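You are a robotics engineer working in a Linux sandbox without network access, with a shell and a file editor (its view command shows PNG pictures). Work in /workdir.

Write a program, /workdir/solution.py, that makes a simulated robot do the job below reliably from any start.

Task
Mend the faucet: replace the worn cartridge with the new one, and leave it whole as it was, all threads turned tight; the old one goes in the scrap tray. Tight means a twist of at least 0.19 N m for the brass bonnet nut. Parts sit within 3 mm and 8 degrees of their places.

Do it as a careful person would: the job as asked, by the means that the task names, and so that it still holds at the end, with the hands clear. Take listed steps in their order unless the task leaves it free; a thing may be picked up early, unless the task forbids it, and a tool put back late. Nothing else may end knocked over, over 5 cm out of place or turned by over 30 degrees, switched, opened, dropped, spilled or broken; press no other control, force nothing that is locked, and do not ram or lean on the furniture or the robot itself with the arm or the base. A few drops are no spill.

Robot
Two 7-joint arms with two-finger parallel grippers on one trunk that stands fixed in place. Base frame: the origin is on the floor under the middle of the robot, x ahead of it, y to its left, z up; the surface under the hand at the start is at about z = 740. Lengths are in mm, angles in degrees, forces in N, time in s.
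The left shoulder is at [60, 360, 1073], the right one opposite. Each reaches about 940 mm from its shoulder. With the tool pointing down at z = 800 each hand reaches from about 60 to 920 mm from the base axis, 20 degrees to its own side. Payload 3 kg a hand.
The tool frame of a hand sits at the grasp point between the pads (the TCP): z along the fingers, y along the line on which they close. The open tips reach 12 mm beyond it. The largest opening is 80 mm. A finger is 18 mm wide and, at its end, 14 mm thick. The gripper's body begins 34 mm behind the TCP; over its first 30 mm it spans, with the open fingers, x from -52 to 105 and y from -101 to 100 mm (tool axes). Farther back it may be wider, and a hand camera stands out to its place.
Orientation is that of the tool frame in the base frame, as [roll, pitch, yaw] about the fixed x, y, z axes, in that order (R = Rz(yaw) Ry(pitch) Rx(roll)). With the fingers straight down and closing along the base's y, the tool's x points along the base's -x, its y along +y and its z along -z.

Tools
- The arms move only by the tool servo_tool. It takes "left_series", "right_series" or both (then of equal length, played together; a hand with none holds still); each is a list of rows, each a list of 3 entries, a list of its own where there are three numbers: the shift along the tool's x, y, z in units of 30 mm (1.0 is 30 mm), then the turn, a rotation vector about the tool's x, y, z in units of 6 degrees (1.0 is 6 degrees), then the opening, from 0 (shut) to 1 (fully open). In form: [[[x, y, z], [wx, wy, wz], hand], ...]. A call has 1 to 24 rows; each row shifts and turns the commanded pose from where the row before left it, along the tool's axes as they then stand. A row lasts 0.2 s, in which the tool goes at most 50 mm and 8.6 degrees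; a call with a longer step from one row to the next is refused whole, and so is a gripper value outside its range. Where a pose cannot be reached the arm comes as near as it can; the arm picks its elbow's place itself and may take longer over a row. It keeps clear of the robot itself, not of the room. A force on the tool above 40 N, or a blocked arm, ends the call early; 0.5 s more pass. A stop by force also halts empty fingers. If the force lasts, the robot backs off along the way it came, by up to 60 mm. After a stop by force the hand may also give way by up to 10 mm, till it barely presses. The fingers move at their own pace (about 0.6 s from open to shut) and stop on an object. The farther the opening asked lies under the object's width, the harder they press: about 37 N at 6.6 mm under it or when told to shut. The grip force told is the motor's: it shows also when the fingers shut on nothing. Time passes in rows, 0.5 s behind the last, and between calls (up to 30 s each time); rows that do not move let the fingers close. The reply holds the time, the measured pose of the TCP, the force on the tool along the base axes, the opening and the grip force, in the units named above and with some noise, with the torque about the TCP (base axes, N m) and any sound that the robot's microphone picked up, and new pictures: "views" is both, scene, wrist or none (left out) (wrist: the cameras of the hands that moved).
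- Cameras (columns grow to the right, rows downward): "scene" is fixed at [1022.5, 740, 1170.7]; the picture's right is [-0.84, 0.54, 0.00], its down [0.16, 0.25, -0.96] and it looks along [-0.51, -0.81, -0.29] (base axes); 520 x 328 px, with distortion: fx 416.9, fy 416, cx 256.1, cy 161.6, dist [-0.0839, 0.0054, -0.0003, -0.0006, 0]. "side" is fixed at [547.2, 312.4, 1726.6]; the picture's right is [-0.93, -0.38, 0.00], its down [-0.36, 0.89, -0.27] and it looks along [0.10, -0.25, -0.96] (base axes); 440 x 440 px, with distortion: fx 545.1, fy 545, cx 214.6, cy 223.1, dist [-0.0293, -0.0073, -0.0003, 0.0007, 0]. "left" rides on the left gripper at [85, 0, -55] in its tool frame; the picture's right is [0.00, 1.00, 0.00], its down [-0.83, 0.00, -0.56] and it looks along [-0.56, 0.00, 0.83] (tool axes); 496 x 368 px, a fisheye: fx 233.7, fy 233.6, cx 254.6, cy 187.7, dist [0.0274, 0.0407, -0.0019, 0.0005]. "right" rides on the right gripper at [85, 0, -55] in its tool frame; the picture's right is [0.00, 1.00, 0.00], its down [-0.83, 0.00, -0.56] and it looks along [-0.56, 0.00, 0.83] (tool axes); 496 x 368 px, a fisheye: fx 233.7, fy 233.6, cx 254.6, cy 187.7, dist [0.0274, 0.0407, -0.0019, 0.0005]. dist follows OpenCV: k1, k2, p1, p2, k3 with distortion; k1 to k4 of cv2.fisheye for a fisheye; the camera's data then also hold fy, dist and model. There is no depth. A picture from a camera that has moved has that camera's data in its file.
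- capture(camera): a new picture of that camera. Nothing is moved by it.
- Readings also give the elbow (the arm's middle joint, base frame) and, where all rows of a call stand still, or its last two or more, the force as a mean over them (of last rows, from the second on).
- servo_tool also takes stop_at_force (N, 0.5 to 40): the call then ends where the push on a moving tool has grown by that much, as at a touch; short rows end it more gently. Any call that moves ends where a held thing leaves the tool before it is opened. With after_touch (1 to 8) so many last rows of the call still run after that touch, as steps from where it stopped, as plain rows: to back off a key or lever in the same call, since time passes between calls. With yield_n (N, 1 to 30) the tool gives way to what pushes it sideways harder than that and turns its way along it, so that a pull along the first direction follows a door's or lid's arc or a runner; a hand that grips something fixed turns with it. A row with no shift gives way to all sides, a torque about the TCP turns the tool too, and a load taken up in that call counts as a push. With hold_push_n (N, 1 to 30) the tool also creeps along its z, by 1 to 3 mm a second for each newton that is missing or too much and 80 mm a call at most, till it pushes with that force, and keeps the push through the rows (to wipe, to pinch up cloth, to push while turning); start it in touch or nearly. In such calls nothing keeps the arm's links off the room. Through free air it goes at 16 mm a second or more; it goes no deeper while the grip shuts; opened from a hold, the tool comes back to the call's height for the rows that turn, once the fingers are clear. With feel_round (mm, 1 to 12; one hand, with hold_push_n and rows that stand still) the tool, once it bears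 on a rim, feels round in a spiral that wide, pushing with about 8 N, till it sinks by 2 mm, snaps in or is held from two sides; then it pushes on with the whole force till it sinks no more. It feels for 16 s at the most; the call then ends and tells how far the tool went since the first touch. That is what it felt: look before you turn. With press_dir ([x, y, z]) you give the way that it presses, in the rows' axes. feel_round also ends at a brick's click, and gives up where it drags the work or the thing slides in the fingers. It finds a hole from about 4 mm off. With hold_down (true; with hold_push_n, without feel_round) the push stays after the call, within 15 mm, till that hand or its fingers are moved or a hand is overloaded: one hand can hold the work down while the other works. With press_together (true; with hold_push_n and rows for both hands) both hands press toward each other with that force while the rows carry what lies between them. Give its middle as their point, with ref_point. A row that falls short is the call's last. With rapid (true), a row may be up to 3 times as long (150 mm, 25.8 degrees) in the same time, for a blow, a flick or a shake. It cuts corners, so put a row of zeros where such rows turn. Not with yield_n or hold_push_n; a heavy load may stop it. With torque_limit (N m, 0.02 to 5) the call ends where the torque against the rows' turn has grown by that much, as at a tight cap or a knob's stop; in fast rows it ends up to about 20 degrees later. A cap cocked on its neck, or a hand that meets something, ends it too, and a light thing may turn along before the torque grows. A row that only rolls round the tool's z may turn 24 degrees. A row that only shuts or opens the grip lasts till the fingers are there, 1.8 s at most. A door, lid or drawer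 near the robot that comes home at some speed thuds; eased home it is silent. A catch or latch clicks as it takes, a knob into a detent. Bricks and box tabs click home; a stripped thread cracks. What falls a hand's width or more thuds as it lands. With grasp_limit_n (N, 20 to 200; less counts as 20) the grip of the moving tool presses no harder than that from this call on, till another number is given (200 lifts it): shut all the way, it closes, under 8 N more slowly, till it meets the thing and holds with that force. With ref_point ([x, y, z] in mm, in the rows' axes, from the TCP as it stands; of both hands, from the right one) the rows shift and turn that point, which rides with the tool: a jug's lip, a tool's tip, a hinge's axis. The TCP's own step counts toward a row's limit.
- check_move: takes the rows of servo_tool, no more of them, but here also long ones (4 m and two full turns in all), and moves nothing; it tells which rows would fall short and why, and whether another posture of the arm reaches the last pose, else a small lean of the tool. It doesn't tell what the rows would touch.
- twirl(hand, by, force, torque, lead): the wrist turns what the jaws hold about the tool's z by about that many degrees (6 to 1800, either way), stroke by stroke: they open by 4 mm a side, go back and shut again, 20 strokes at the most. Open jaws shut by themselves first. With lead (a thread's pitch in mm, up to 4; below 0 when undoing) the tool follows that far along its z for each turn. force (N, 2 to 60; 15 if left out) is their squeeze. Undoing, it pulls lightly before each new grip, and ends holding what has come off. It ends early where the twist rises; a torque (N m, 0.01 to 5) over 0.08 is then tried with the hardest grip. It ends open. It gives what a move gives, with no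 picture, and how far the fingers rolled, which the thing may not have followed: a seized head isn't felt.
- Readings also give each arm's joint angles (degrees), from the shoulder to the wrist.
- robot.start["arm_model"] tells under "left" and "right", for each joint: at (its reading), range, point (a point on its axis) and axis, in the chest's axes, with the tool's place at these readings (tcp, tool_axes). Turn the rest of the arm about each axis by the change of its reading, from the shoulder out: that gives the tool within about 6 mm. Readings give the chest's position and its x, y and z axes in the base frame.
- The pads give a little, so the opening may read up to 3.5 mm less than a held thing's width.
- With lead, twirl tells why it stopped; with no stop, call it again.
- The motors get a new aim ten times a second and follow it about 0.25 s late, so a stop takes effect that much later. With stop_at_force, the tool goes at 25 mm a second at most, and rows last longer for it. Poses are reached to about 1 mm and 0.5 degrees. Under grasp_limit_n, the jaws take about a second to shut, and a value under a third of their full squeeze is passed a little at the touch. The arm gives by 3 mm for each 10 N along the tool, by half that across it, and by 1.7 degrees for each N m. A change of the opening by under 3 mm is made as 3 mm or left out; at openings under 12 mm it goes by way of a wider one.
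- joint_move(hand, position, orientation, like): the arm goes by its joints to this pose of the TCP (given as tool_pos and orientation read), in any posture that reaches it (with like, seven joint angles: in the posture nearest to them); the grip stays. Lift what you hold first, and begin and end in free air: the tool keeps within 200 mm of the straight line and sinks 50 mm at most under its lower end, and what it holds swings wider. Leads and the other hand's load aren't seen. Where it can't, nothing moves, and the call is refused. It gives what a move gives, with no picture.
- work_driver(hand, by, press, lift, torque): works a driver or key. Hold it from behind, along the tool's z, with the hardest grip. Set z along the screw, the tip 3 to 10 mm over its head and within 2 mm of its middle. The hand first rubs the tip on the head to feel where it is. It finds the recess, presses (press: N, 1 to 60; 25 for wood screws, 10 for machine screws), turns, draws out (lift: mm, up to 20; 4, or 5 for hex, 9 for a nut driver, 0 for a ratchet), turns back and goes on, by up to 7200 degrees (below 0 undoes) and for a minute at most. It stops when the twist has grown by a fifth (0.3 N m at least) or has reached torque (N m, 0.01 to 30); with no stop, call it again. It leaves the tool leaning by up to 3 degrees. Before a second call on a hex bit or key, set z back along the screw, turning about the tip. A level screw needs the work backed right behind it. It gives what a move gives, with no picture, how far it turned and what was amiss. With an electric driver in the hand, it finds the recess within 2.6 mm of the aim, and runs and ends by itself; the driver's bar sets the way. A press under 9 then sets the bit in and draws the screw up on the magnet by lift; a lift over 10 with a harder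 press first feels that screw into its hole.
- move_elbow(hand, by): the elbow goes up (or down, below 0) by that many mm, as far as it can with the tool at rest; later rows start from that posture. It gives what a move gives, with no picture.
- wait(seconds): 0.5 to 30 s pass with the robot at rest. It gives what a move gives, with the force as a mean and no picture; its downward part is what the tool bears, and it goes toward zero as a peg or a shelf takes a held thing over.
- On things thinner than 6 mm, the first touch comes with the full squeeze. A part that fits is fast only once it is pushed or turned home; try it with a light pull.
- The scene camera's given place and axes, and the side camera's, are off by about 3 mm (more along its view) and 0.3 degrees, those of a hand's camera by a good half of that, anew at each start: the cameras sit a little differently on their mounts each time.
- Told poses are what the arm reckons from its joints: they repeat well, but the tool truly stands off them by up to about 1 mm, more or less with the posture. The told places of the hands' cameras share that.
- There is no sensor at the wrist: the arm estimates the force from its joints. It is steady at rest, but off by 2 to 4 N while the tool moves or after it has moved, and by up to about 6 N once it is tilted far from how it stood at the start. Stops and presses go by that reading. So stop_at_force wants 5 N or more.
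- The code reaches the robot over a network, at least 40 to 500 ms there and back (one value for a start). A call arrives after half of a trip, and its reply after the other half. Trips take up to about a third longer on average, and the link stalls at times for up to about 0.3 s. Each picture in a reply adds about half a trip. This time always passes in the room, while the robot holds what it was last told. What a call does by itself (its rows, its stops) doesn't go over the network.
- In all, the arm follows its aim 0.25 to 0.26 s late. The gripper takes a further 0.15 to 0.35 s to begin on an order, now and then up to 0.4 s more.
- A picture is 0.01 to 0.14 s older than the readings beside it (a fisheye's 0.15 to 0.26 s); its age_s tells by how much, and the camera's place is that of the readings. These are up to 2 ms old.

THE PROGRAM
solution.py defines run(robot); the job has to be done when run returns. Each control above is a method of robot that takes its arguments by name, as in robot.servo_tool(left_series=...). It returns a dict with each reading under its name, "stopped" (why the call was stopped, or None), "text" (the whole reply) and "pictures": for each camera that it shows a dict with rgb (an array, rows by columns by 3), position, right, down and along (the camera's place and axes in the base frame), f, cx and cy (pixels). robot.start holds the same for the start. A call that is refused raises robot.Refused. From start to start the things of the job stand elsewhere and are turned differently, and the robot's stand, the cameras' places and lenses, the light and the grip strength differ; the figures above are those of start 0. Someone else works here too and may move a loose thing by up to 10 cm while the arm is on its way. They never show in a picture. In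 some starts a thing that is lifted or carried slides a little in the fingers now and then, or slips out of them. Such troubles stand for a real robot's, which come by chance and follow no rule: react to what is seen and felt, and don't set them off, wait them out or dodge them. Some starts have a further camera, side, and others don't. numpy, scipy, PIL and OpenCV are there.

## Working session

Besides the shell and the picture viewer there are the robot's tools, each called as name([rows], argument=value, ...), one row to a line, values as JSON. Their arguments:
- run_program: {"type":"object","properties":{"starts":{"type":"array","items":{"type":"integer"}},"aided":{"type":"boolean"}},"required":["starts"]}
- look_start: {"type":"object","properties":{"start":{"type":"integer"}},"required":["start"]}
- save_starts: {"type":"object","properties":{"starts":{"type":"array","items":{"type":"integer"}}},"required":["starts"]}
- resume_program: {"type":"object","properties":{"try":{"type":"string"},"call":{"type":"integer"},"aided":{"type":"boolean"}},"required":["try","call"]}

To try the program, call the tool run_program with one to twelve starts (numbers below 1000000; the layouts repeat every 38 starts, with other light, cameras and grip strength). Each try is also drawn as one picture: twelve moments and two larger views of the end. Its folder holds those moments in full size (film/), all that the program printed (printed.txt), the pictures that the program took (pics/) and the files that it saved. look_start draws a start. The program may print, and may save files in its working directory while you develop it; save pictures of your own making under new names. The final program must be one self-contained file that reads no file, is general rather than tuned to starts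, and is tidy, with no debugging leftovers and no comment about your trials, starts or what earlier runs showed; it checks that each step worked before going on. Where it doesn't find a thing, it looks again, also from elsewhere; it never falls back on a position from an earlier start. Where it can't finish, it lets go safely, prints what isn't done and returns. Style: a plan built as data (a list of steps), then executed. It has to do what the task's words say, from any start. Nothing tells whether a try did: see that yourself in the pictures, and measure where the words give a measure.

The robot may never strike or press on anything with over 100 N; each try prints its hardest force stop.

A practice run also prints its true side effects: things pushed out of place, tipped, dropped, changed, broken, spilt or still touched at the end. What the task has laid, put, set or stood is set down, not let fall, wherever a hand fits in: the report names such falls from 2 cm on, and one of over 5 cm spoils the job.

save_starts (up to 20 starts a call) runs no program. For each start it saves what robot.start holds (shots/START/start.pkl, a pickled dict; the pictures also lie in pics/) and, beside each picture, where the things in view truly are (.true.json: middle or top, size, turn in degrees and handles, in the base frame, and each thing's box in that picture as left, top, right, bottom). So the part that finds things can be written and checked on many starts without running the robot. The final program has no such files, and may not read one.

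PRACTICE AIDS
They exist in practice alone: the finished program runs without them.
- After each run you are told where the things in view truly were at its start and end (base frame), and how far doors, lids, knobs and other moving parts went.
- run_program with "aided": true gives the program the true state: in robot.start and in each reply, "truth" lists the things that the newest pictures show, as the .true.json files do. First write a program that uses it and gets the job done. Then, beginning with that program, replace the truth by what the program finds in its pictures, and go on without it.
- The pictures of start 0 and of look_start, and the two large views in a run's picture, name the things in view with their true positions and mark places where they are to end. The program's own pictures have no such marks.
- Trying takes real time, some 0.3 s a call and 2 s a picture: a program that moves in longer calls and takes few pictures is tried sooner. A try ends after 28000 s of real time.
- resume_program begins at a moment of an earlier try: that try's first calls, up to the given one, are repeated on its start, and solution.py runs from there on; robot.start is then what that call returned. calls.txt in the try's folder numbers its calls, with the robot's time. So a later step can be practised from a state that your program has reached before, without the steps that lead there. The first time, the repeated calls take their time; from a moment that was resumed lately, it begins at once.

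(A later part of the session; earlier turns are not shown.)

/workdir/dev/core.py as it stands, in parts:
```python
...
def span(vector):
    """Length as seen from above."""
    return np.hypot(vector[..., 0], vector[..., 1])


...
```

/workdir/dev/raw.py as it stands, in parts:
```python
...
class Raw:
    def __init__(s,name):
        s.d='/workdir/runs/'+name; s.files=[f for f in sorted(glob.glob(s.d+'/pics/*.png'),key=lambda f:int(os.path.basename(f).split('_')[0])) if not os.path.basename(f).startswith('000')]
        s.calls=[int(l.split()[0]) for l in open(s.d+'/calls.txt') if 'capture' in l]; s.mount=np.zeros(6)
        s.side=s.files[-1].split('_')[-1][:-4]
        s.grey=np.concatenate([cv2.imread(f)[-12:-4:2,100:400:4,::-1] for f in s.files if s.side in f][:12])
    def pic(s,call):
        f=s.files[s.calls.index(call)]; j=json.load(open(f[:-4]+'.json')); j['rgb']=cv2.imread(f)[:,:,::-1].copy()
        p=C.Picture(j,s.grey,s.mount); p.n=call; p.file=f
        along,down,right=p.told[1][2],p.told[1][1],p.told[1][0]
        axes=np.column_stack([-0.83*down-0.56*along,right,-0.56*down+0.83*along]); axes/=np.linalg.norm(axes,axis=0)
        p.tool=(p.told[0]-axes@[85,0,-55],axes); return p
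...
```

run_program(starts=[156,157,158,159,160,161,162,163,164,165,166,167])

```text
start 156: the program ran to its end; ended at 1367 s after 480 calls; force stops 0; side effects: mixer lever on the floor; picture: runs/076_start156/film.png
truly, at the start (base frame, mm): new cartridge middle [738.0, 57.0, 777.0], turned 92.0 degrees; faucet lever middle [780.0, -70.0, 879.0], turned -90.0 degrees; chrome dome middle [780.0, -105.0, 834.0], turned -90.0 degrees; scrap tray top [635.0, -77.0, 744.0], turned -85.0 degrees; blue liner tile middle [650.0, 204.0, 748.0], turned 0.0 degrees; green tile middle [614.0, 267.0, 745.0], turned -90.0 degrees; patterned tile middle [693.0, 267.0, 745.0], turned 90.0 degrees; green tile middle [614.0, 346.0, 745.0], turned -90.0 degrees; patterned tile middle [693.0, 346.0, 745.0], turned -90.0 degrees; blue liner tile middle [785.0, 204.0, 748.0], turned 0.0 degrees; scrap tray middle [635.0, -77.0, 752.0], turned -85.0 degrees; long white tile middle [798.0, 267.0, 745.0], turned 0.0 degrees; long white tile middle [798.0, 346.0, 745.0], turned 0.0 degrees
truly, at the end (base frame, mm): new cartridge middle [783.0, -105.0, 839.0], turned -90.0 degrees; faucet lever middle [579.0, -796.0, 20.0], turned 87.0 degrees; brass bonnet nut middle [780.0, -105.0, 833.0], turned -92.0 degrees; chrome dome middle [780.0, -105.0, 834.0], turned -90.0 degrees; worn cartridge middle [637.0, -78.0, 781.0], turned -100.0 degrees; scrap tray top [635.0, -77.0, 744.0], turned -85.0 degrees; faucet leaflet middle [1025.0, -64.0, 873.0], turned -87.0 degrees; scrap tray middle [635.0, -77.0, 752.0], turned -85.0 degrees
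While trying to push the lever back on: the arm was stopped (stopped in row 5 (right hand): the held thing left the tool; the commanded pose is now the measured one).
While trying to push the lever back on: the lever is not to be seen.
While trying to push the lever back on: the lever is not to be seen.
Not done: push the lever back on; take the hand away.

start 157: the program ran to its end; ended at 585 s after 334 calls; force stops 0; side effects: none; picture: runs/076_start157/film.png
truly, at the start (base frame, mm): new cartridge middle [437.0, 3.0, 777.0], turned 56.0 degrees; faucet lever middle [644.0, -35.0, 879.0], turned -135.0 degrees; chrome dome middle [619.0, -60.0, 834.0], turned -135.0 degrees; scrap tray top [661.0, 122.0, 744.0], turned -168.0 degrees; scrap tray middle [661.0, 122.0, 752.0], turned -168.0 degrees; blue liner tile middle [745.0, 250.0, 748.0], turned -45.0 degrees; green tile middle [764.0, 320.0, 745.0], turned -135.0 degrees; faucet leaflet middle [912.0, -207.0, 873.0], turned -124.0 degrees; patterned tile middle [820.0, 264.0, 745.0], turned 45.0 degrees
truly, at the end (base frame, mm): new cartridge middle [620.0, -62.0, 839.0], turned -135.0 degrees; faucet lever middle [644.0, -36.0, 879.0], turned -135.0 degrees; chrome dome middle [619.0, -60.0, 834.0], turned -135.0 degrees; worn cartridge middle [663.0, 120.0, 781.0], turned -150.0 degrees; scrap tray top [661.0, 122.0, 744.0], turned -168.0 degrees; scrap tray middle [661.0, 122.0, 752.0], turned -168.0 degrees; faucet leaflet middle [912.0, -207.0, 873.0], turned -124.0 degrees; blue liner tile middle [841.0, 155.0, 748.0], turned -45.0 degrees
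The faucet is mended.

start 158: the program ran to its end; ended at 563 s after 319 calls; force stops 0; side effects: none; picture: runs/076_start158/film.png
truly, at the start (base frame, mm): new cartridge middle [476.0, 3.0, 777.0], turned 50.0 degrees; faucet lever middle [644.0, -35.0, 879.0], turned -135.0 degrees; chrome dome middle [619.0, -60.0, 834.0], turned -135.0 degrees; scrap tray top [560.0, 105.0, 744.0], turned -141.0 degrees; scrap tray middle [560.0, 105.0, 752.0], turned -141.0 degrees; blue liner tile middle [745.0, 250.0, 748.0], turned -45.0 degrees; faucet leaflet middle [866.0, -166.0, 873.0], turned -120.0 degrees; green tile middle [764.0, 320.0, 745.0], turned -135.0 degrees
truly, at the end (base frame, mm): new cartridge middle [620.0, -61.0, 839.0], turned -135.0 degrees; faucet lever middle [644.0, -35.0, 879.0], turned -135.0 degrees; chrome dome middle [619.0, -60.0, 834.0], turned -135.0 degrees; worn cartridge middle [562.0, 104.0, 781.0], turned -100.0 degrees; scrap tray top [560.0, 105.0, 744.0], turned -141.0 degrees; faucet leaflet middle [866.0, -166.0, 873.0], turned -120.0 degrees; scrap tray middle [560.0, 105.0, 752.0], turned -141.0 degrees; blue liner tile middle [841.0, 155.0, 748.0], turned -45.0 degrees
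The faucet is mended.

start 159: the program ran to its end; ended at 618 s after 338 calls; force stops 0; side effects: none; picture: runs/076_start159/film.png
truly, at the start (base frame, mm): new cartridge middle [392.0, -486.0, 777.0], turned -120.0 degrees; faucet lever middle [531.0, -530.0, 879.0], turned -180.0 degrees; chrome dome middle [495.0, -530.0, 834.0], turned -180.0 degrees; scrap tray top [568.0, -404.0, 744.0], turned -152.0 degrees; scrap tray middle [568.0, -404.0, 752.0], turned -152.0 degrees; faucet leaflet middle [600.0, -785.0, 873.0], turned 180.0 degrees
truly, at the end (base frame, mm): new cartridge middle [496.0, -532.0, 839.0], turned 180.0 degrees; faucet lever middle [531.0, -530.0, 879.0], turned 180.0 degrees; chrome dome middle [495.0, -530.0, 834.0], turned -179.0 degrees; worn cartridge middle [570.0, -405.0, 781.0], turned -140.0 degrees; scrap tray top [568.0, -404.0, 744.0], turned -152.0 degrees; scrap tray middle [568.0, -404.0, 752.0], turned -152.0 degrees; faucet leaflet middle [600.0, -785.0, 873.0], turned 180.0 degrees; blue liner tile middle [804.0, -535.0, 748.0], turned -90.0 degrees
The faucet is mended.

start 160: the program ran to its end; ended at 701 s after 412 calls; force stops 0; side effects: none; picture: runs/076_start160/film.png
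truly, at the start (base frame, mm): new cartridge middle [572.0, -262.0, 777.0], turned -135.0 degrees; faucet lever middle [714.0, -106.0, 879.0], turned -135.0 degrees; chrome dome middle [689.0, -131.0, 834.0], turned -135.0 degrees; scrap tray top [624.0, -35.0, 744.0], turned -106.0 degrees; scrap tray middle [624.0, -35.0, 752.0], turned -106.0 degrees; blue liner tile middle [816.0, 180.0, 748.0], turned -45.0 degrees; green tile middle [835.0, 250.0, 745.0], turned -135.0 degrees; patterned tile middle [891.0, 194.0, 745.0], turned 45.0 degrees; blue liner tile middle [911.0, 84.0, 748.0], turned -45.0 degrees; faucet leaflet middle [958.0, -258.0, 873.0], turned -124.0 degrees
truly, at the end (base frame, mm): new cartridge middle [691.0, -132.0, 839.0], turned -135.0 degrees; faucet lever middle [715.0, -105.0, 879.0], turned -135.0 degrees; chrome dome middle [689.0, -131.0, 834.0], turned -135.0 degrees; worn cartridge middle [626.0, -36.0, 781.0], turned -100.0 degrees; scrap tray top [624.0, -35.0, 744.0], turned -106.0 degrees; scrap tray middle [624.0, -35.0, 752.0], turned -106.0 degrees; faucet leaflet middle [958.0, -258.0, 873.0], turned -124.0 degrees; blue liner tile middle [911.0, 84.0, 748.0], turned -45.0 degrees; blue liner tile middle [816.0, 180.0, 748.0], turned -45.0 degrees
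While trying to put the ring back: something is in the way of the hand.
The faucet is mended.

start 161: the program ran to its end; ended at 374 s after 203 calls; force stops 0; side effects: mixer nut on the floor; picture: runs/076_start161/film.png
truly, at the start (base frame, mm): new cartridge middle [510.0, -20.0, 777.0], turned -27.0 degrees; faucet lever middle [644.0, -35.0, 879.0], turned -135.0 degrees; chrome dome middle [619.0, -60.0, 834.0], turned -135.0 degrees; scrap tray top [717.0, 122.0, 744.0], turned -132.0 degrees; scrap tray middle [717.0, 122.0, 752.0], turned -132.0 degrees; blue liner tile middle [745.0, 250.0, 748.0], turned -45.0 degrees; green tile middle [764.0, 320.0, 745.0], turned -135.0 degrees
truly, at the end (base frame, mm): new cartridge middle [478.0, 38.0, 777.0], turned -53.0 degrees; limit ring middle [619.0, -60.0, 844.0], turned -135.0 degrees; faucet lever middle [538.0, 129.0, 760.0], turned -75.0 degrees; brass bonnet nut middle [-171.0, -210.0, 24.0], turned -84.0 degrees; chrome dome middle [546.0, -192.0, 764.0], turned -45.0 degrees; worn cartridge middle [620.0, -61.0, 839.0], turned -135.0 degrees; scrap tray top [717.0, 122.0, 744.0], turned -132.0 degrees; faucet leaflet middle [927.0, -182.0, 873.0], turned -147.0 degrees; scrap tray middle [717.0, 122.0, 752.0], turned -132.0 degrees
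While trying to unscrew the nut: the arm was stopped (stopped in row 4 (left hand): the held thing left the tool; the commanded pose is now the measured one).
While trying to unscrew the nut: the nut is not to be seen.
While trying to unscrew the nut: the nut is not to be seen.
Not done: unscrew the nut; take off the ring; put the worn cartridge in the tray; push in the new cartridge; put the ring back; put the nut back; tighten the nut; push the dome back on; push the lever back on; take the hand away.

start 162: the program ran to its end; ended at 629 s after 340 calls; force stops 0; side effects: none; picture: runs/076_start162/film.png
truly, at the start (base frame, mm): new cartridge middle [544.0, -137.0, 777.0], turned 86.0 degrees; faucet lever middle [679.0, -70.0, 879.0], turned -135.0 degrees; chrome dome middle [654.0, -95.0, 834.0], turned -135.0 degrees; scrap tray top [790.0, 29.0, 744.0], turned -103.0 degrees; blue liner tile middle [781.0, 215.0, 748.0], turned -45.0 degrees; green tile middle [800.0, 285.0, 745.0], turned -135.0 degrees
truly, at the end (base frame, mm): new cartridge middle [656.0, -97.0, 839.0], turned -135.0 degrees; faucet lever middle [680.0, -71.0, 879.0], turned -135.0 degrees; chrome dome middle [654.0, -95.0, 834.0], turned -136.0 degrees; worn cartridge middle [797.0, 56.0, 781.0], turned 170.0 degrees; scrap tray top [790.0, 29.0, 744.0], turned -103.0 degrees; scrap tray middle [790.0, 29.0, 752.0], turned -103.0 degrees; faucet leaflet middle [977.0, -213.0, 873.0], turned -129.0 degrees; blue liner tile middle [876.0, 119.0, 748.0], turned -45.0 degrees
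The faucet is mended.

start 163: the program ran to its end; ended at 3186 s after 873 calls; force stops 0; side effects: none; picture: runs/076_start163/film.png
truly, at the start (base frame, mm): new cartridge middle [466.0, 35.0, 777.0], turned 142.0 degrees; faucet lever middle [530.0, -80.0, 879.0], turned -180.0 degrees; chrome dome middle [495.0, -80.0, 834.0], turned -180.0 degrees; scrap tray top [687.0, -52.0, 744.0], turned -168.0 degrees; faucet leaflet middle [665.0, -285.0, 873.0], turned 179.0 degrees; scrap tray middle [687.0, -52.0, 752.0], turned -168.0 degrees; blue liner tile middle [804.0, -85.0, 748.0], turned -90.0 degrees
truly, at the end (base frame, mm): new cartridge middle [495.0, -82.0, 839.0], turned -180.0 degrees; faucet lever middle [633.0, 80.0, 760.0], turned -151.0 degrees; brass bonnet nut middle [495.0, -80.0, 833.0], turned 175.0 degrees; chrome dome middle [173.0, -127.0, 74.0], turned 2.0 degrees; worn cartridge middle [700.0, -43.0, 781.0], turned -170.0 degrees; scrap tray top [687.0, -52.0, 744.0], turned -168.0 degrees; faucet leaflet middle [665.0, -285.0, 873.0], turned 179.0 degrees
While trying to push the dome back on: the arm was stopped (stopped in row 5 (left hand): the held thing left the tool; the commanded pose is now the measured one).
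While trying to push the dome back on: the arm was stopped (out of reach).
While trying to push the dome back on: there is no place for the dome within reach.
While trying to push the dome back on: the arm was stopped (out of reach).
While trying to push the dome back on: there is no room for the hand with the dome.
While trying to push the dome back on: there is no room for the hand with the dome.
While trying to push the dome back on: the arm was stopped (out of reach).
Not done: push the dome back on; push the lever back on; take the hand away.

start 164: the program ran to its end; ended at 576 s after 333 calls; force stops 0; side effects: none; picture: runs/076_start164/film.png
truly, at the start (base frame, mm): new cartridge middle [597.0, -69.0, 777.0], turned 156.0 degrees; faucet lever middle [714.0, -106.0, 879.0], turned -135.0 degrees; chrome dome middle [689.0, -131.0, 834.0], turned -135.0 degrees; scrap tray top [700.0, 50.0, 744.0], turned -131.0 degrees; scrap tray middle [700.0, 50.0, 752.0], turned -131.0 degrees; blue liner tile middle [816.0, 180.0, 748.0], turned -45.0 degrees; green tile middle [835.0, 250.0, 745.0], turned -135.0 degrees; patterned tile middle [891.0, 194.0, 745.0], turned 45.0 degrees; blue liner tile middle [911.0, 84.0, 748.0], turned -45.0 degrees
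truly, at the end (base frame, mm): new cartridge middle [691.0, -132.0, 839.0], turned -135.0 degrees; faucet lever middle [715.0, -106.0, 879.0], turned -135.0 degrees; chrome dome middle [689.0, -131.0, 834.0], turned -135.0 degrees; worn cartridge middle [702.0, 50.0, 781.0], turned -120.0 degrees; scrap tray top [700.0, 50.0, 744.0], turned -131.0 degrees; scrap tray middle [700.0, 50.0, 752.0], turned -131.0 degrees; faucet leaflet middle [1004.0, -258.0, 873.0], turned -145.0 degrees; blue liner tile middle [911.0, 84.0, 748.0], turned -45.0 degrees
The faucet is mended.

start 165: the program ran to its end; ended at 820 s after 390 calls; force stops 0; side effects: none; picture: runs/076_start165/film.png
truly, at the start (base frame, mm): new cartridge middle [767.0, -163.0, 777.0], turned 99.0 degrees; faucet lever middle [714.0, -106.0, 879.0], turned -135.0 degrees; chrome dome middle [689.0, -131.0, 834.0], turned -135.0 degrees; scrap tray top [776.0, 81.0, 744.0], turned -142.0 degrees; scrap tray middle [776.0, 81.0, 752.0], turned -142.0 degrees; faucet leaflet middle [995.0, -289.0, 873.0], turned -130.0 degrees
truly, at the end (base frame, mm): new cartridge middle [691.0, -132.0, 839.0], turned -135.0 degrees; faucet lever middle [715.0, -105.0, 879.0], turned -135.0 degrees; chrome dome middle [689.0, -131.0, 834.0], turned -139.0 degrees; worn cartridge middle [776.0, 73.0, 781.0], turned -156.0 degrees; scrap tray top [776.0, 81.0, 744.0], turned -142.0 degrees; scrap tray middle [776.0, 81.0, 752.0], turned -142.0 degrees; faucet leaflet middle [995.0, -289.0, 873.0], turned -130.0 degrees; blue liner tile middle [911.0, 84.0, 748.0], turned -45.0 degrees
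While trying to take off the lever: the arm was stopped (stopped in row 6 (right hand): the held thing left the tool; the commanded pose is now the measured one).
The faucet is mended.

start 166: the program ran to its end; ended at 710 s after 338 calls; force stops 0; side effects: none; picture: runs/076_start166/film.png
truly, at the start (base frame, mm): new cartridge middle [561.0, -7.0, 777.0], turned -37.0 degrees; faucet lever middle [644.0, -35.0, 879.0], turned -135.0 degrees; chrome dome middle [619.0, -60.0, 834.0], turned -135.0 degrees; scrap tray top [610.0, 114.0, 744.0], turned -136.0 degrees; scrap tray middle [610.0, 114.0, 752.0], turned -136.0 degrees; blue liner tile middle [745.0, 250.0, 748.0], turned -45.0 degrees; faucet leaflet middle [819.0, -142.0, 873.0], turned -126.0 degrees; green tile middle [764.0, 320.0, 745.0], turned -135.0 degrees; patterned tile middle [820.0, 264.0, 745.0], turned 45.0 degrees; blue liner tile middle [841.0, 155.0, 748.0], turned -45.0 degrees
truly, at the end (base frame, mm): new cartridge middle [620.0, -61.0, 839.0], turned -135.0 degrees; faucet lever middle [643.0, -35.0, 879.0], turned -135.0 degrees; chrome dome middle [619.0, -60.0, 834.0], turned -135.0 degrees; worn cartridge middle [611.0, 114.0, 781.0], turned -100.0 degrees; scrap tray top [610.0, 114.0, 744.0], turned -136.0 degrees; faucet leaflet middle [819.0, -142.0, 873.0], turned -126.0 degrees; scrap tray middle [610.0, 114.0, 752.0], turned -136.0 degrees; blue liner tile middle [841.0, 155.0, 748.0], turned -45.0 degrees
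The faucet is mended.

start 167: the program ran to its end; ended at 1216 s after 534 calls; force stops 0; side effects: none; picture: runs/076_start167/film.png
truly, at the start (base frame, mm): new cartridge middle [775.0, -217.0, 777.0], turned -51.0 degrees; faucet lever middle [714.0, -106.0, 879.0], turned -135.0 degrees; chrome dome middle [689.0, -131.0, 834.0], turned -135.0 degrees; scrap tray top [795.0, 61.0, 744.0], turned -103.0 degrees
truly, at the end (base frame, mm): new cartridge middle [691.0, -132.0, 839.0], turned -135.0 degrees; faucet lever middle [715.0, -106.0, 879.0], turned -135.0 degrees; chrome dome middle [689.0, -131.0, 834.0], turned -135.0 degrees; worn cartridge middle [799.0, 45.0, 781.0], turned -155.0 degrees; scrap tray top [795.0, 61.0, 744.0], turned -103.0 degrees; scrap tray middle [795.0, 61.0, 752.0], turned -103.0 degrees; faucet leaflet middle [1013.0, -255.0, 873.0], turned -133.0 degrees; blue liner tile middle [911.0, 84.0, 748.0], turned -45.0 degrees
While trying to take off the lever: the arm was stopped (stopped in row 1 (right hand): the held thing left the tool; the commanded pose is now the measured one).
While trying to push in the new cartridge: the arm was stopped (stopped in row 4 (right hand): the held thing left the tool; the commanded pose is now the measured one).
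The faucet is mended.
```

```bash
cd /workdir; ls runs/076_start156 runs/076_start156/film; cat > t72.py <<'EOF'
import sys; sys.path.insert(0,'dev')
from raw import *
for name in sys.argv[1:]:
    R=Raw(name); T={int(l.split()[0]):(float(l.split()[1]),l.split()[3]) for l in open(R.d+'/calls.txt') if l[0].isdigit()}
    P=[R.pic(c) for c in R.calls]
    # a search = four pictures on a circle of 45 mm
    for i in range(11,len(P)-3):
        q=np.array([p.tool[0] for p in P[i:i+4]]); c=q.mean(0); r=C.span(q-c)
        if np.all(np.abs(r-45)<14) and P[i+3].n-P[i].n==6:
            print(name,'search at call',P[i].n,'round',np.round(c),'| before:',[(p.n,np.round(p.tool[0]).astype(int).tolist()) for p in P[i-2:i]])
            print('    ',[(n,round(T[n][0]-T[n-1][0],1),T[n][1][:5]) for n in range(P[i].n-9,P[i].n)]); break
EOF
python3 t72.py 076_start156 076_start161 076_start163 076_start165 076_start167 068_start152
```

```text
runs/076_start156:
calls.txt
film
film.png
pics
printed.txt
solution.py

runs/076_start156/film:
00_0s.png
01_40s.png
02_90s.png
03_132s.png
04_185s.png
05_294s.png
06_411s.png
07_647s.png
08_776s.png
09_922s.png
10_1187s.png
11_1367s.png
076_start156 search at call 313 round [ 683. -225.  935.] | before: [(303, [682, -226, 936]), (306, [683, -227, 808])]
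     [(304, 1.7, 'servo'), (305, 2.8, 'servo'), (306, 0.2, 'captu'), (307, 1.5, 'servo'), (308, 3.2, 'servo'), (309, 2.1, 'servo'), (310, 2.0, 'servo'), (311, 1.8, 'servo'), (312, 3.1, 'servo')]
076_start161 search at call 108 round [489. -52. 935.] | before: [(55, [547, -192, 935]), (61, [546, -192, 828])]
     [(99, 1.0, 'servo'), (100, 1.8, 'servo'), (101, 0.9, 'servo'), (102, 4.0, 'servo'), (103, 1.6, 'servo'), (104, 1.3, 'servo'), (105, 2.5, 'servo'), (106, 1.9, 'servo'), (107, 1.7, 'servo')]
076_start163 search at call 295 round [375.   4. 935.] | before: [(284, [375, 4, 936]), (287, [374, 4, 814])]
     [(286, 2.4, 'servo'), (287, 0.2, 'captu'), (288, 1.1, 'servo'), (289, 2.4, 'servo'), (290, 1.8, 'servo'), (291, 1.7, 'servo'), (292, 1.4, 'servo'), (293, 0.9, 'servo'), (294, 4.4, 'servo')]
076_start165 search at call 44 round [ 750. -274.  936.] | before: [(30, [690, -127, 936]), (32, [689, -127, 936])]
     [(35, 1.3, 'servo'), (36, 1.1, 'servo'), (37, 1.0, 'servo'), (38, 1.9, 'servo'), (39, 2.8, 'servo'), (40, 1.1, 'servo'), (41, 3.4, 'servo'), (42, 1.7, 'servo'), (43, 4.6, 'servo')]
076_start167 search at call 54 round [ 741. -349.  939.] | before: [(50, [682, -130, 1050]), (52, [683, -130, 1050])]
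     [(45, 16.6, 'servo'), (46, 0.4, 'captu'), (47, 3.9, 'servo'), (48, 0.4, 'captu'), (49, 4.0, 'servo'), (50, 0.4, 'captu'), (51, 3.9, 'servo'), (52, 0.4, 'captu'), (53, 32.8, 'servo')]
068_start152 search at call 305 round [ 498. -145.  935.] | before: [(294, [499, -146, 935]), (297, [499, -144, 808])]
     [(296, 2.6, 'servo'), (297, 0.1, 'captu'), (298, 1.4, 'servo'), (299, 3.0, 'servo'), (300, 1.9, 'servo'), (301, 1.2, 'servo'), (302, 1.6, 'servo'), (303, 1.0, 'servo'), (304, 3.0, 'servo')]
```

View /workdir/runs/076_start163/film.png

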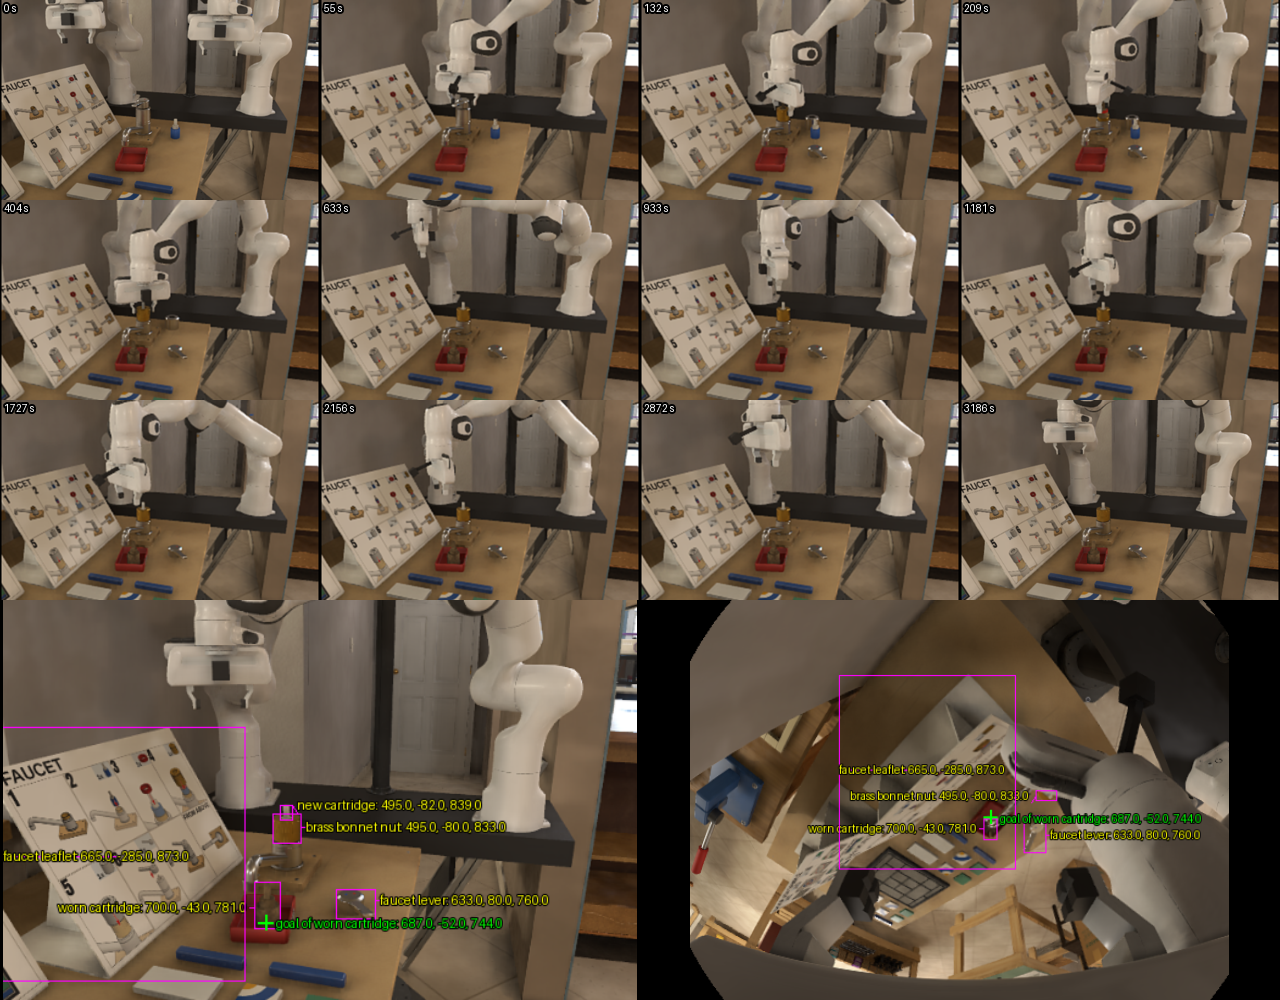

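```bash
cd /workdir && cmp dev/core.py solution.py && wc -l dev/core.py && sed -n 1,420p dev/core.py
```

```text
1665 dev/core.py
"""Mends the faucet: strips it, swaps the cartridge and builds it up again.

One arm does the work and its hand camera does the seeing. Lengths are in mm and angles in
degrees. A hand's heading is the bearing along which its camera looks; a part's yaw equals
the spout's bearing when the part sits in the faucet.
"""
from collections import namedtuple
from copy import copy
from functools import lru_cache
from itertools import combinations, product

import cv2
import numpy as np
from scipy.ndimage import map_coordinates
from scipy.optimize import least_squares, minimize
from scipy.spatial.transform import Rotation

BENCH_Z, TRAY_Z, PLATE_Z, MOUTH_Z = 740.0, 744.0, 757.0, 820.0
GUARD_Z = 835.0  # under this height the hand feels its way
TRAVEL_Z = 935.0  # a hand with its load clears the faucet
HIGH_Z = 1050.0  # a hand clears the leaflet
IDLE_Z = 1280.0  # the other hand passes under it
CRAMPED = 580.0  # nearer to the shoulder than this, a turning wrist swings the elbow far out
WRIST = 207.0  # how far it is behind the TCP
WRIST_PLAY = 140.0  # how far it may turn from the middle of its range
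STEEP = 25.0  # a hand that leans more than this comes straight down, not along its fingers
UP = np.array([0.0, 0.0, 1.0])
UPRIGHT = 0.985  # the cosine of the most that a standing part may seem to tilt
STILL = [0, 0, 0], [0, 0, 0]  # a row's shift and turn
CAMERA_POSE = "position", "right", "down", "along"

# Rounded boxes in the tool frame that go on toward the wrist: from x, to x, half y, rounding, lower end.
FINGERS = [(-8, 8, 13, 1, 12), (-8, 8, 24, 3, -6)]  # when shut
BODY = [(-9, 9, 91, 10, -34), (-15, 15, 91, 10, -48), (-22, 22, 91, 10, -72), (0, 0, 50, 52, -100),
        (-50, -30, 14, 4, -43), (30, 55, 4, 4, -78), (55, 80, 4, 4, -68), (78, 108, 14, 4, -48)]
HULL = (-32, 85, 81, 20, -34)  # round the body and its camera, with room to spare

# A tint is log(red / green) and log(green / blue); a colour is a range of each.
GREY = np.array([0.11, 0.14])  # the tint that the gripper's body is given in every camera
RED = (0.55, 9), (-9, 0.7)
BLUE = (-9, -0.05), (-9, -0.1)
BRASS = (0, 0.6), (0.65, 9)
CHROME = (-0.3, 0.35), (-0.3, 0.45)
BROWN = (0, 0.55), (0.1, 0.75)
WOOD = (0.1, 0.38), (0.27, 0.55)

Part = namedtuple("Part", [
    "name", "radius", "height", "colour",
    "seat", "entry",  # the height of its foot when it is home, and where it meets its guide
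    "slack", "push",  # how far over its seat it may rest, and the force that takes it home
    "grip", "width",  # where the jaws take it, over its foot, and their gap there
    "jaw_step", "skew",  # the turn from one way of gripping it to the next, and how far the jaws may be off it
    "waists",  # where else they may take it when it has fallen over
    "rights",  # the tilt from which it falls back onto its foot
    "profile",  # (radius, height) of the corners of its section
    "rims",  # (radius, height, first, last angle from the camera's side) of the edges that show upright
    "sides",  # (radius, from, to height) of the walls that show beside the jaws
    "skin"])  # (radius, height) at which its colour shows

LEVER = Part("lever", 23, 42, CHROME, seat=861, entry=876, slack=6, push=12, grip=21, width=44.7, jaw_step=180, skew=16,
             waists=(6, 2.5), rights=40, profile=((5, 0), (22.5, 0), (22.5, 24), (17.8, 28), (0, 28), (0, 15), (5, 15)),
             rims=((17.8, 28, 0, 180), (22.5, 24, 0, 180), (22.5, 0, 0, 65)), sides=((22.5, 1, 12),), skin=(13, 28))
DOME = Part("dome", 28, 48, CHROME, seat=810, entry=854, slack=8, push=26, grip=38, width=54.8, jaw_step=15, skew=0,
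            waists=(31, 15), rights=33,
            profile=((27, 0), (28, 0), (28, 44.5), (24.8, 48), (13.5, 48), (13.5, 45), (26, 45)),
            rims=((13.5, 48, 0, 180), (24.8, 48, 0, 180), (28, 44.5, 0, 180), (28, 0, 0, 65)),
            sides=((28, 1, 28),), skin=(19, 48))
NUT = Part("nut", 25, 42, BRASS, seat=812, entry=840, slack=7.5, push=0, grip=32, width=47.6, jaw_step=15, skew=0,
           waists=(27, 14), rights=33,
           profile=((20.5, 0), (24.8, 0), (24.8, 39), (23.7, 41), (12.5, 41), (12.5, 37), (20.5, 37)),
           rims=((12.5, 41, 0, 180), (23.7, 41, 0, 180), (24.8, 0, 0, 65)), sides=((24.8, 1, 22),), skin=(18, 41))
RING = Part("ring", 17, 9, RED, seat=840, entry=851, slack=4, push=0, grip=14.5, width=32.7, jaw_step=15, skew=0,
            waists=(6.5, 2), rights=60, profile=((12, 0), (17, 0), (17, 8.3), (12, 8.3)),
            rims=((12, 8.3, 0, 180), (17, 8.3, 0, 180), (17, 0, 0, 65), (12, 0, 115, 180)), sides=(), skin=(14.5, 8.3))
NEW = Part("new cartridge", 20, 74, BLUE, seat=802, entry=820, slack=11, push=26, grip=64, width=9, jaw_step=90,
           skew=40, waists=(30, 14), rights=19,
           profile=((0, 0), (17.3, 0), (17.3, 38), (11.8, 38), (11.8, 48.5), (5.3, 48.5), (5.3, 74), (0, 74)),
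           rims=((17.3, 0.5, 0, 65), (17.3, 38, 0, 110), (11.8, 48.5, 0, 90), (11.8, 38, 0, 65)),
           sides=((17.3, 1, 38), (11.8, 40, 48)), skin=(17.3, 28))
WORN = NEW._replace(name="worn cartridge", colour=BROWN)

TRAY_HALF, TRAY_HEIGHT, PLATE_HALF = np.array([55.0, 42.5]), 25.0, np.array([70.0, 50.0])
SPOUT_RADIUS, HANDLE_LENGTH = 10.0, 92.0
# The middle lines of the spout and of the lever's handle.
SPOUT = np.array([[30, 0, 788], [88, 0, 806], [148, 0, 821], [163, 0, 822], [178, 0, 811], [184, 0, 790]])
HANDLE = np.linspace([22, 0, 20.7], [90, 0, 35.4], 18)
DOTS = {"red": (1.6, 7, 28.1), "blue": (1.6, -7, 28.1)}  # on the lever's cap
SCREWS = [(u, v, PLATE_Z) for u in (-57, 57) for v in (-37, 37)]

# The share of a part's outline that has to show: to be worth a look, to be worth a grasp when nothing
# better is seen, to count at its known place, and to count anywhere.
GLIMPSED, LIKELY, FOUND, SURE = 0.2, 0.24, 0.33, 0.53
# N m: what a loose nut may read, what has to show for a tight one, and what only the thread's end bears.
FREE_TWIST, TIGHT, FULL_TWIST = 0.11, 0.26, 0.85
FIRM_PUSH = 35.0  # N

Place = namedtuple("Place", "foot yaw")
Pose = namedtuple("Pose", "middle axes")  # of a part that may lie any way
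# How a part sits in the jaws: its foot from the TCP, the lean at which it is upright, its yaw from the heading.
Hold = namedtuple("Hold", "part offset pitch yaw width")
# How a fallen part hangs in the jaws: its pose in the tool frame, and the lean and height at which it is let down.
Catch = namedtuple("Catch", "part pose lean height width")


class Mishap(Exception):
    """A step went wrong and may be tried again."""


class Unseen(Mishap):
    """A whole search came to nothing."""


# ---------------------------------------------------------------- geometry

def wrap(angle):
    return (angle + 180.0) % 360.0 - 180.0


def along(angle):
    """Level unit vectors with these bearings."""
    angle = np.radians(angle)
    return np.stack([np.cos(angle), np.sin(angle), np.zeros_like(angle)], -1)


def bearing(vector):
    return np.degrees(np.arctan2(vector[..., 1], vector[..., 0]))


def span(vector):
    """Length as seen from above."""
    return np.hypot(vector[..., 0], vector[..., 1])


def unit(vector):
    return vector / (np.linalg.norm(vector, axis=-1, keepdims=True) + 1e-9)


def at_height(point, z):
    return np.array([point[0], point[1], z], float)


def upright_axes(yaw, lean=0.0):
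    """Axes turned by yaw, with the lower end swung toward that bearing by lean."""
    yaw, lean = np.broadcast_arrays(yaw, np.radians(lean))
    ahead, cos, sin = along(yaw), np.cos(lean)[..., None], np.sin(lean)[..., None]
    return np.stack([ahead * cos + UP * sin, along(yaw + 90), UP * cos - ahead * sin], -1)


def tool_axes(heading, lean=0.0):
    return upright_axes(heading, lean) * [-1, 1, -1]


def way_up(heading, lean):
    """How a hand in this posture goes when it rises by one millimetre."""
    back = upright_axes(heading, lean * (np.abs(lean) < STEEP))[..., 2]
    return back / back[..., 2:]


def middle_height(part):
    return max(z for _, z in part.profile) / 2


def standing(part, place):
    return Pose(place.foot + middle_height(part) * UP, upright_axes(place.yaw))


def extent(part, height, tilt):
    """How far the part, tilted so, reaches under the point at that height on its axis."""
    (radius, z), tilt = np.transpose(part.profile), np.radians(tilt)[..., None]
    return (radius * np.abs(np.sin(tilt)) + (height - z) * np.cos(tilt)).max(-1)


def hand_extent(lean):
    """How high the TCP has to stay over the bench, for the finger tips and for the gripper's body."""
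    sin, cos = np.abs(np.sin(np.radians(lean))), np.cos(np.radians(lean))
    return np.maximum(12 * cos + 9 * sin + 1.5, np.where(lean > 0, 98, 53) * sin - 45 * cos + 9)


def in_batches(function, *arrays, size=8000):
    results = [function(*(a[at:at + size] for a in arrays)) for at in range(0, len(arrays[0]), size)]
    return np.concatenate(results) if results else np.zeros(0, bool)


def placed(points, place):
    """Points of a thing's own frame in the base frame."""
    return np.asarray(points, float) @ upright_axes(place.yaw).T + place.foot


def grid(centre, half, pitch):
    steps = np.arange(-(half // pitch), half // pitch + 1) * pitch
    x, y = np.meshgrid(steps, steps)
    return np.dstack([x, y, np.zeros_like(x)]) + centre


def circle(radius, z, count=16):
    return radius * along(np.arange(count) * 360 / count) + z * UP


def dotted(corners):
    """Points at most 8 mm apart on the line through these corners."""
    return np.concatenate([np.linspace(a, b, int(np.linalg.norm(b - a) / 8) + 1, endpoint=False)
                           for a, b in zip(corners, corners[1:])] + [corners[-1:]])


def rectangle(half, z, count=13):
    x, y = np.meshgrid(*np.linspace(-half, half, count).T)
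    rim = np.pad(np.zeros((count - 2, count - 2), bool), 1, constant_values=True)
    return np.column_stack([x[rim], y[rim], np.full(rim.sum(), z)])


def inside(points, place, half):
    return (np.abs((points - place.foot) @ upright_axes(place.yaw))[..., :2] < half).all(-1)


# ---------------------------------------------------------------- pictures

def tint_of(rgb):
    return -np.diff(np.log(np.float32(rgb) + 4), axis=-1)


class Picture:
    """A camera's picture, freed of its colour cast by the pixels given as grey."""

    def __init__(self, data, grey, mount=np.zeros(6)):
        self.rgb = data["rgb"]
        self.focal = np.array([data["f"], data.get("fy", data["f"])])
        self.centre = np.array([data["cx"], data["cy"]])
        self.dist = np.array(data.get("dist", np.zeros(5)), float)
        self.fisheye = data.get("model") == "fisheye"
        place, *axes = (np.array(data[name], float) for name in CAMERA_POSE)
        u, _, vt = np.linalg.svd(axes)
        self.told = place, u @ vt
        self.remount(mount)

        smooth = cv2.GaussianBlur(self.rgb.astype(np.float32), (0, 0), 0.7)
        self.tint = tint_of(smooth) + np.float32(GREY - np.median(tint_of(grey), (0, 1)))
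        self.features = {"red": self.tint[..., 0], "blue": -self.tint.sum(2), "grey": -self.tint[..., 1]}

        # Edge directions as doubled angles, so that dark-to-light and light-to-dark agree.
        level = cv2.GaussianBlur(smooth.mean(2), (0, 0), 3)[..., None] + 25
        slope = (cv2.Sobel(smooth, -1, 1, 0) + 1j * cv2.Sobel(smooth, -1, 0, 1)) / (8 * level)
        edges = (slope ** 2).sum(2)
        edges /= cv2.dilate(np.abs(edges), np.ones((3, 3))) + 0.025 ** 2
        self.edges = np.dstack([edges.real, edges.imag]).astype(np.float32)

        # The part of a hand camera's picture that the gripper leaves free.
        x, y = np.moveaxis((np.dstack(np.indices(self.rgb.shape[:2])[::-1]) - self.centre) / self.focal, 2, 0)
        fingers = (y > 0.22) & (np.abs(x) > 0.3) & (np.abs(x) < 0.31 + 1.4 * y)
        self.clear = np.float32((np.hypot(x, y) < 1.15) & (y < 0.52) & ~fingers)

    def remount(self, mount):
        """Corrects the told pose of the camera by a shift and a turn in its own axes."""
        place, axes = self.told
        self.place = place + mount[:3] @ axes
        self.axes = Rotation.from_rotvec(mount[3:], degrees=True).as_matrix() @ axes

    def fisheye_radius(self, angle):
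        return angle * np.polyval([*self.dist[3::-1], 1], angle * angle)

    def project(self, points):
        q = (np.asarray(points, float) - self.place) @ self.axes.T
        if self.fisheye:
            r = span(q) + 1e-9
            scale = self.fisheye_radius(np.minimum(np.arctan2(r, q[..., 2]), 1.5)) / r
            return q[..., :2] * scale[..., None] * self.focal + self.centre
        flat = np.clip(q[..., :2] / np.maximum(q[..., 2:], 1e-3), -1.2, 1.2)
        scale = np.polyval([self.dist[1], self.dist[0], 1], span(flat) ** 2)
        return flat * scale[..., None] * self.focal + self.centre

    def rays(self, pixels):
        flat = (pixels - self.centre) / self.focal
        radius, table = span(flat) + 1e-9, np.linspace(0, 1.5, 300)
        angle = np.interp(radius, self.fisheye_radius(table), table)
        return np.column_stack([flat * (np.sin(angle) / radius)[:, None], np.cos(angle)]) @ self.axes

    def sample(self, image, points):
        """The image's values at a two-dimensional array of points."""
        return cv2.remap(np.asarray(image, np.float32), self.project(points).astype(np.float32), None, cv2.INTER_CUBIC)

    def shows(self, points):
        return self.sample(self.clear, points.reshape(-1, 1, 3)).reshape(points.shape[:-1]) > 0.9

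    def edge_score(self, outline, feet, axes):
        """For each pose, the share of the outline that lies along edges of the picture."""
        points, ahead = (feet[:, None] + ends @ np.swapaxes(axes, -1, -2) for ends in outline)
        way = (self.project(ahead) - self.project(points)) @ [1, 1j]
        return (self.sample(self.edges, points) @ [1, -1j] * -(way / (np.abs(way) + 1e-9)) ** 2).real.mean(1)


def has_colour(tint, colour):
    low, high = np.transpose(colour)
    return ((tint > low) & (tint < high)).all(-1)


def outline(part, distance=85.0, spacing=6.0):
    """Short pieces of the part's visible edges, for a camera that far off toward +x."""
    points, ways = [], []
    for radius, z, first, last in part.rims:
        angles = np.outer([1, -1], np.arange(first + spacing / 2, last, spacing)).ravel()
        points.append(radius * along(angles) + z * UP)
        ways.append(along(angles + 90))
    for (radius, low, high), sign in product(part.sides, (1, -1)):
        heights = np.arange(low, high, spacing / 3)[:, None]
        points.append(radius * along(sign * np.degrees(np.arccos(radius / max(distance, radius)))) + heights * UP)
        ways.append(np.ones_like(heights) * UP)
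    points = np.concatenate(points)
    return points, points + 0.1 * np.concatenate(ways)


def polish(score, starts):
    """Climbs from each start to the top of score; gives the highest top and where it is."""
    tops = [minimize(lambda x: -score(x[None])[0], start, method="Nelder-Mead",
                     options={"initial_simplex": start + 0.6 * np.eye(len(start) + 1, len(start), -1),
                              "xatol": 0.03, "fatol": 2e-3}) for start in starts]
    best = min(tops, key=lambda top: top.fun)
    return -best.fun, best.x


def distinct_best(scores, points, apart, count):
    """The indices of the best scores whose points lie apart."""
    for _ in range(count):
        best = scores.argmax()
        scores = np.where(np.linalg.norm(points - points[best], axis=1) < apart, -1, scores)
        yield best


def find_standing(picture, part, feet):
    """The score and the foot of the part standing upright near one of these feet."""
    def facing(feet):
        return upright_axes(bearing(picture.place - feet))

    def coloured(feet):
        skin = part.skin[0] * along(np.array([-50.0, -25, 0, 25, 50])) + part.skin[1] * UP
        tint = picture.sample(picture.tint, feet[:, None] + skin @ np.swapaxes(facing(feet), 1, 2))
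        return has_colour(np.median(tint, 1), part.colour) & tint.any(2).all(1)

    feet = feet.reshape(-1, 3)
    feet = feet[in_batches(coloured, feet)]
    if not len(feet):
        return 0.0, None
    rough, tops = outline(part, spacing=15.0), []
    scores = in_batches(lambda some: picture.edge_score(rough, some, facing(some)), feet)
    for foot in feet[list(distinct_best(scores, feet, 1.2, 6))]:
        fine, axes = outline(part, span(picture.place - foot)), facing(foot)
        score, shift = polish(lambda xy: picture.edge_score(fine, foot + xy @ np.eye(2, 3), axes), [np.zeros(2)])
        tops.append((score, foot + [*shift, 0]))
    return max(tops, key=lambda top: top[0])


@lru_cache(None)
def silhouette(part, angle, spacing):
    """Short pieces of the edges, about the part's middle, that show from that far off its axis toward +x."""
    profile, middle = np.array(part.profile, float), middle_height(part) * UP
    eye, points, ways = middle + 240 * upright_axes(180.0, angle)[:, 2], [], []
    for (radius, z), (next_radius, next_z) in zip(profile, np.roll(profile, -1, 0)):
        angles = np.linspace(0, 360, round(2 * np.pi * radius / spacing), endpoint=False)
        points.append(radius * along(angles) + z * UP)
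        ways.append(along(angles + 90))
        for sign in (1, -1) if next_radius == radius < eye[0] else ():
            heights = np.arange(z + spacing / 2, next_z, spacing)[:, None]
            points.append(radius * along(sign * np.degrees(np.arccos(radius / eye[0]))) + heights * UP)
            ways.append(np.ones_like(heights) * UP)
    points, ways = np.concatenate(points), np.concatenate(ways)
    sight = unit(eye - points)
    paths = np.float32(10 * (points[:, None] + sight[:, None] * np.arange(1.5, 80, 0.5)[:, None]))
    section = cv2.fillPoly(np.zeros((800, 300), np.uint8), [np.int32(10 * profile + [0, 5])], 1)
    hidden = cv2.remap(cv2.erode(section, np.ones((5, 5))), span(paths), paths[..., 2] + 5, cv2.INTER_NEAREST).any(1)
    shown = ~hidden & (np.abs((sight * ways).sum(1)) < 0.85)
    return points[shown] - middle, points[shown] - middle + 0.1 * ways[shown]


def handle_scores(picture, middles, axes):
    """For each pose of the lever, the share of its handle that shows as a grey stripe."""
    line = middles[:, None] + (HANDLE[3:-1] - middle_height(LEVER) * UP) @ np.swapaxes(axes, 1, 2)
    across = unit(np.cross(line[:, -1] - line[:, 0], picture.place - middles))
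    half = np.linalg.norm(np.einsum("ni,nij->nj", across, axes) * [0, 8, 4], axis=1)[:, None]

    def tinge(aside):
        return np.abs(picture.sample(picture.features["grey"], line + (aside * across)[:, None]) + 0.1)

    left, right = (tinge(side * (half + 3)) - tinge(side * (half - 3)) for side in (1, -1))
    return np.tanh(np.maximum(left + right + 2 * np.minimum(left, right), 0) / 0.4).mean(1)


def pose_scores(pictures, part, middles, axes, spacing, with_handle=False):
    """For each pose, the share of the part's edges that shows in the pictures which have it in view."""
    total, views, ups = 0, 0.5, axes[:, :, 2]
    for picture in pictures:
        sight = unit(picture.place - middles)
        cos = (sight * ups).sum(1)
        ahead = unit(sight - cos[:, None] * ups)
        facing, angles = np.stack([ahead, np.cross(ups, ahead), ups], -1), np.round(np.degrees(np.arccos(cos)) / 5) * 5
        shown, scores = picture.shows(middles), np.zeros(len(middles))
        for angle in np.unique(angles[shown]):
            some = shown & (angles == angle)
            scores[some] = picture.edge_score(silhouette(part, angle, spacing), middles[some], facing[some])
        if with_handle:
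            scores *= 0.5 + 0.7 * handle_scores(picture, middles, axes)
        total, views = total + scores * shown, views + shown
    return total / views


def colour_shares(pictures, part, probes):
    """For each picture and each row of probes, the share that has the part's colour; -1 where they are out of view."""
    return np.array([np.where(p.shows(probes.mean(1)), has_colour(p.sample(p.tint, probes), part.colour).mean(1), -1)
                     for p in pictures])


def find_lying(pictures, part, ground, tilts):
    """The score and the pose of the part that rests near one of these points, with about one of these tilts."""
    def coloured(ground):
        probes = ground[:, None] + circle(0.75 * part.radius, min(part.radius, part.height), 8)
        return colour_shares(pictures, part, probes).max(0) > 0.45

    def posed(x):
        return middle + 2 * x[:, :3], start @ Rotation.from_rotvec(5 * x[:, 3:], degrees=True).as_matrix()

    ground, centre = ground[in_batches(coloured, ground)], middle_height(part)
    if not len(ground):
        return 0.0, None
```

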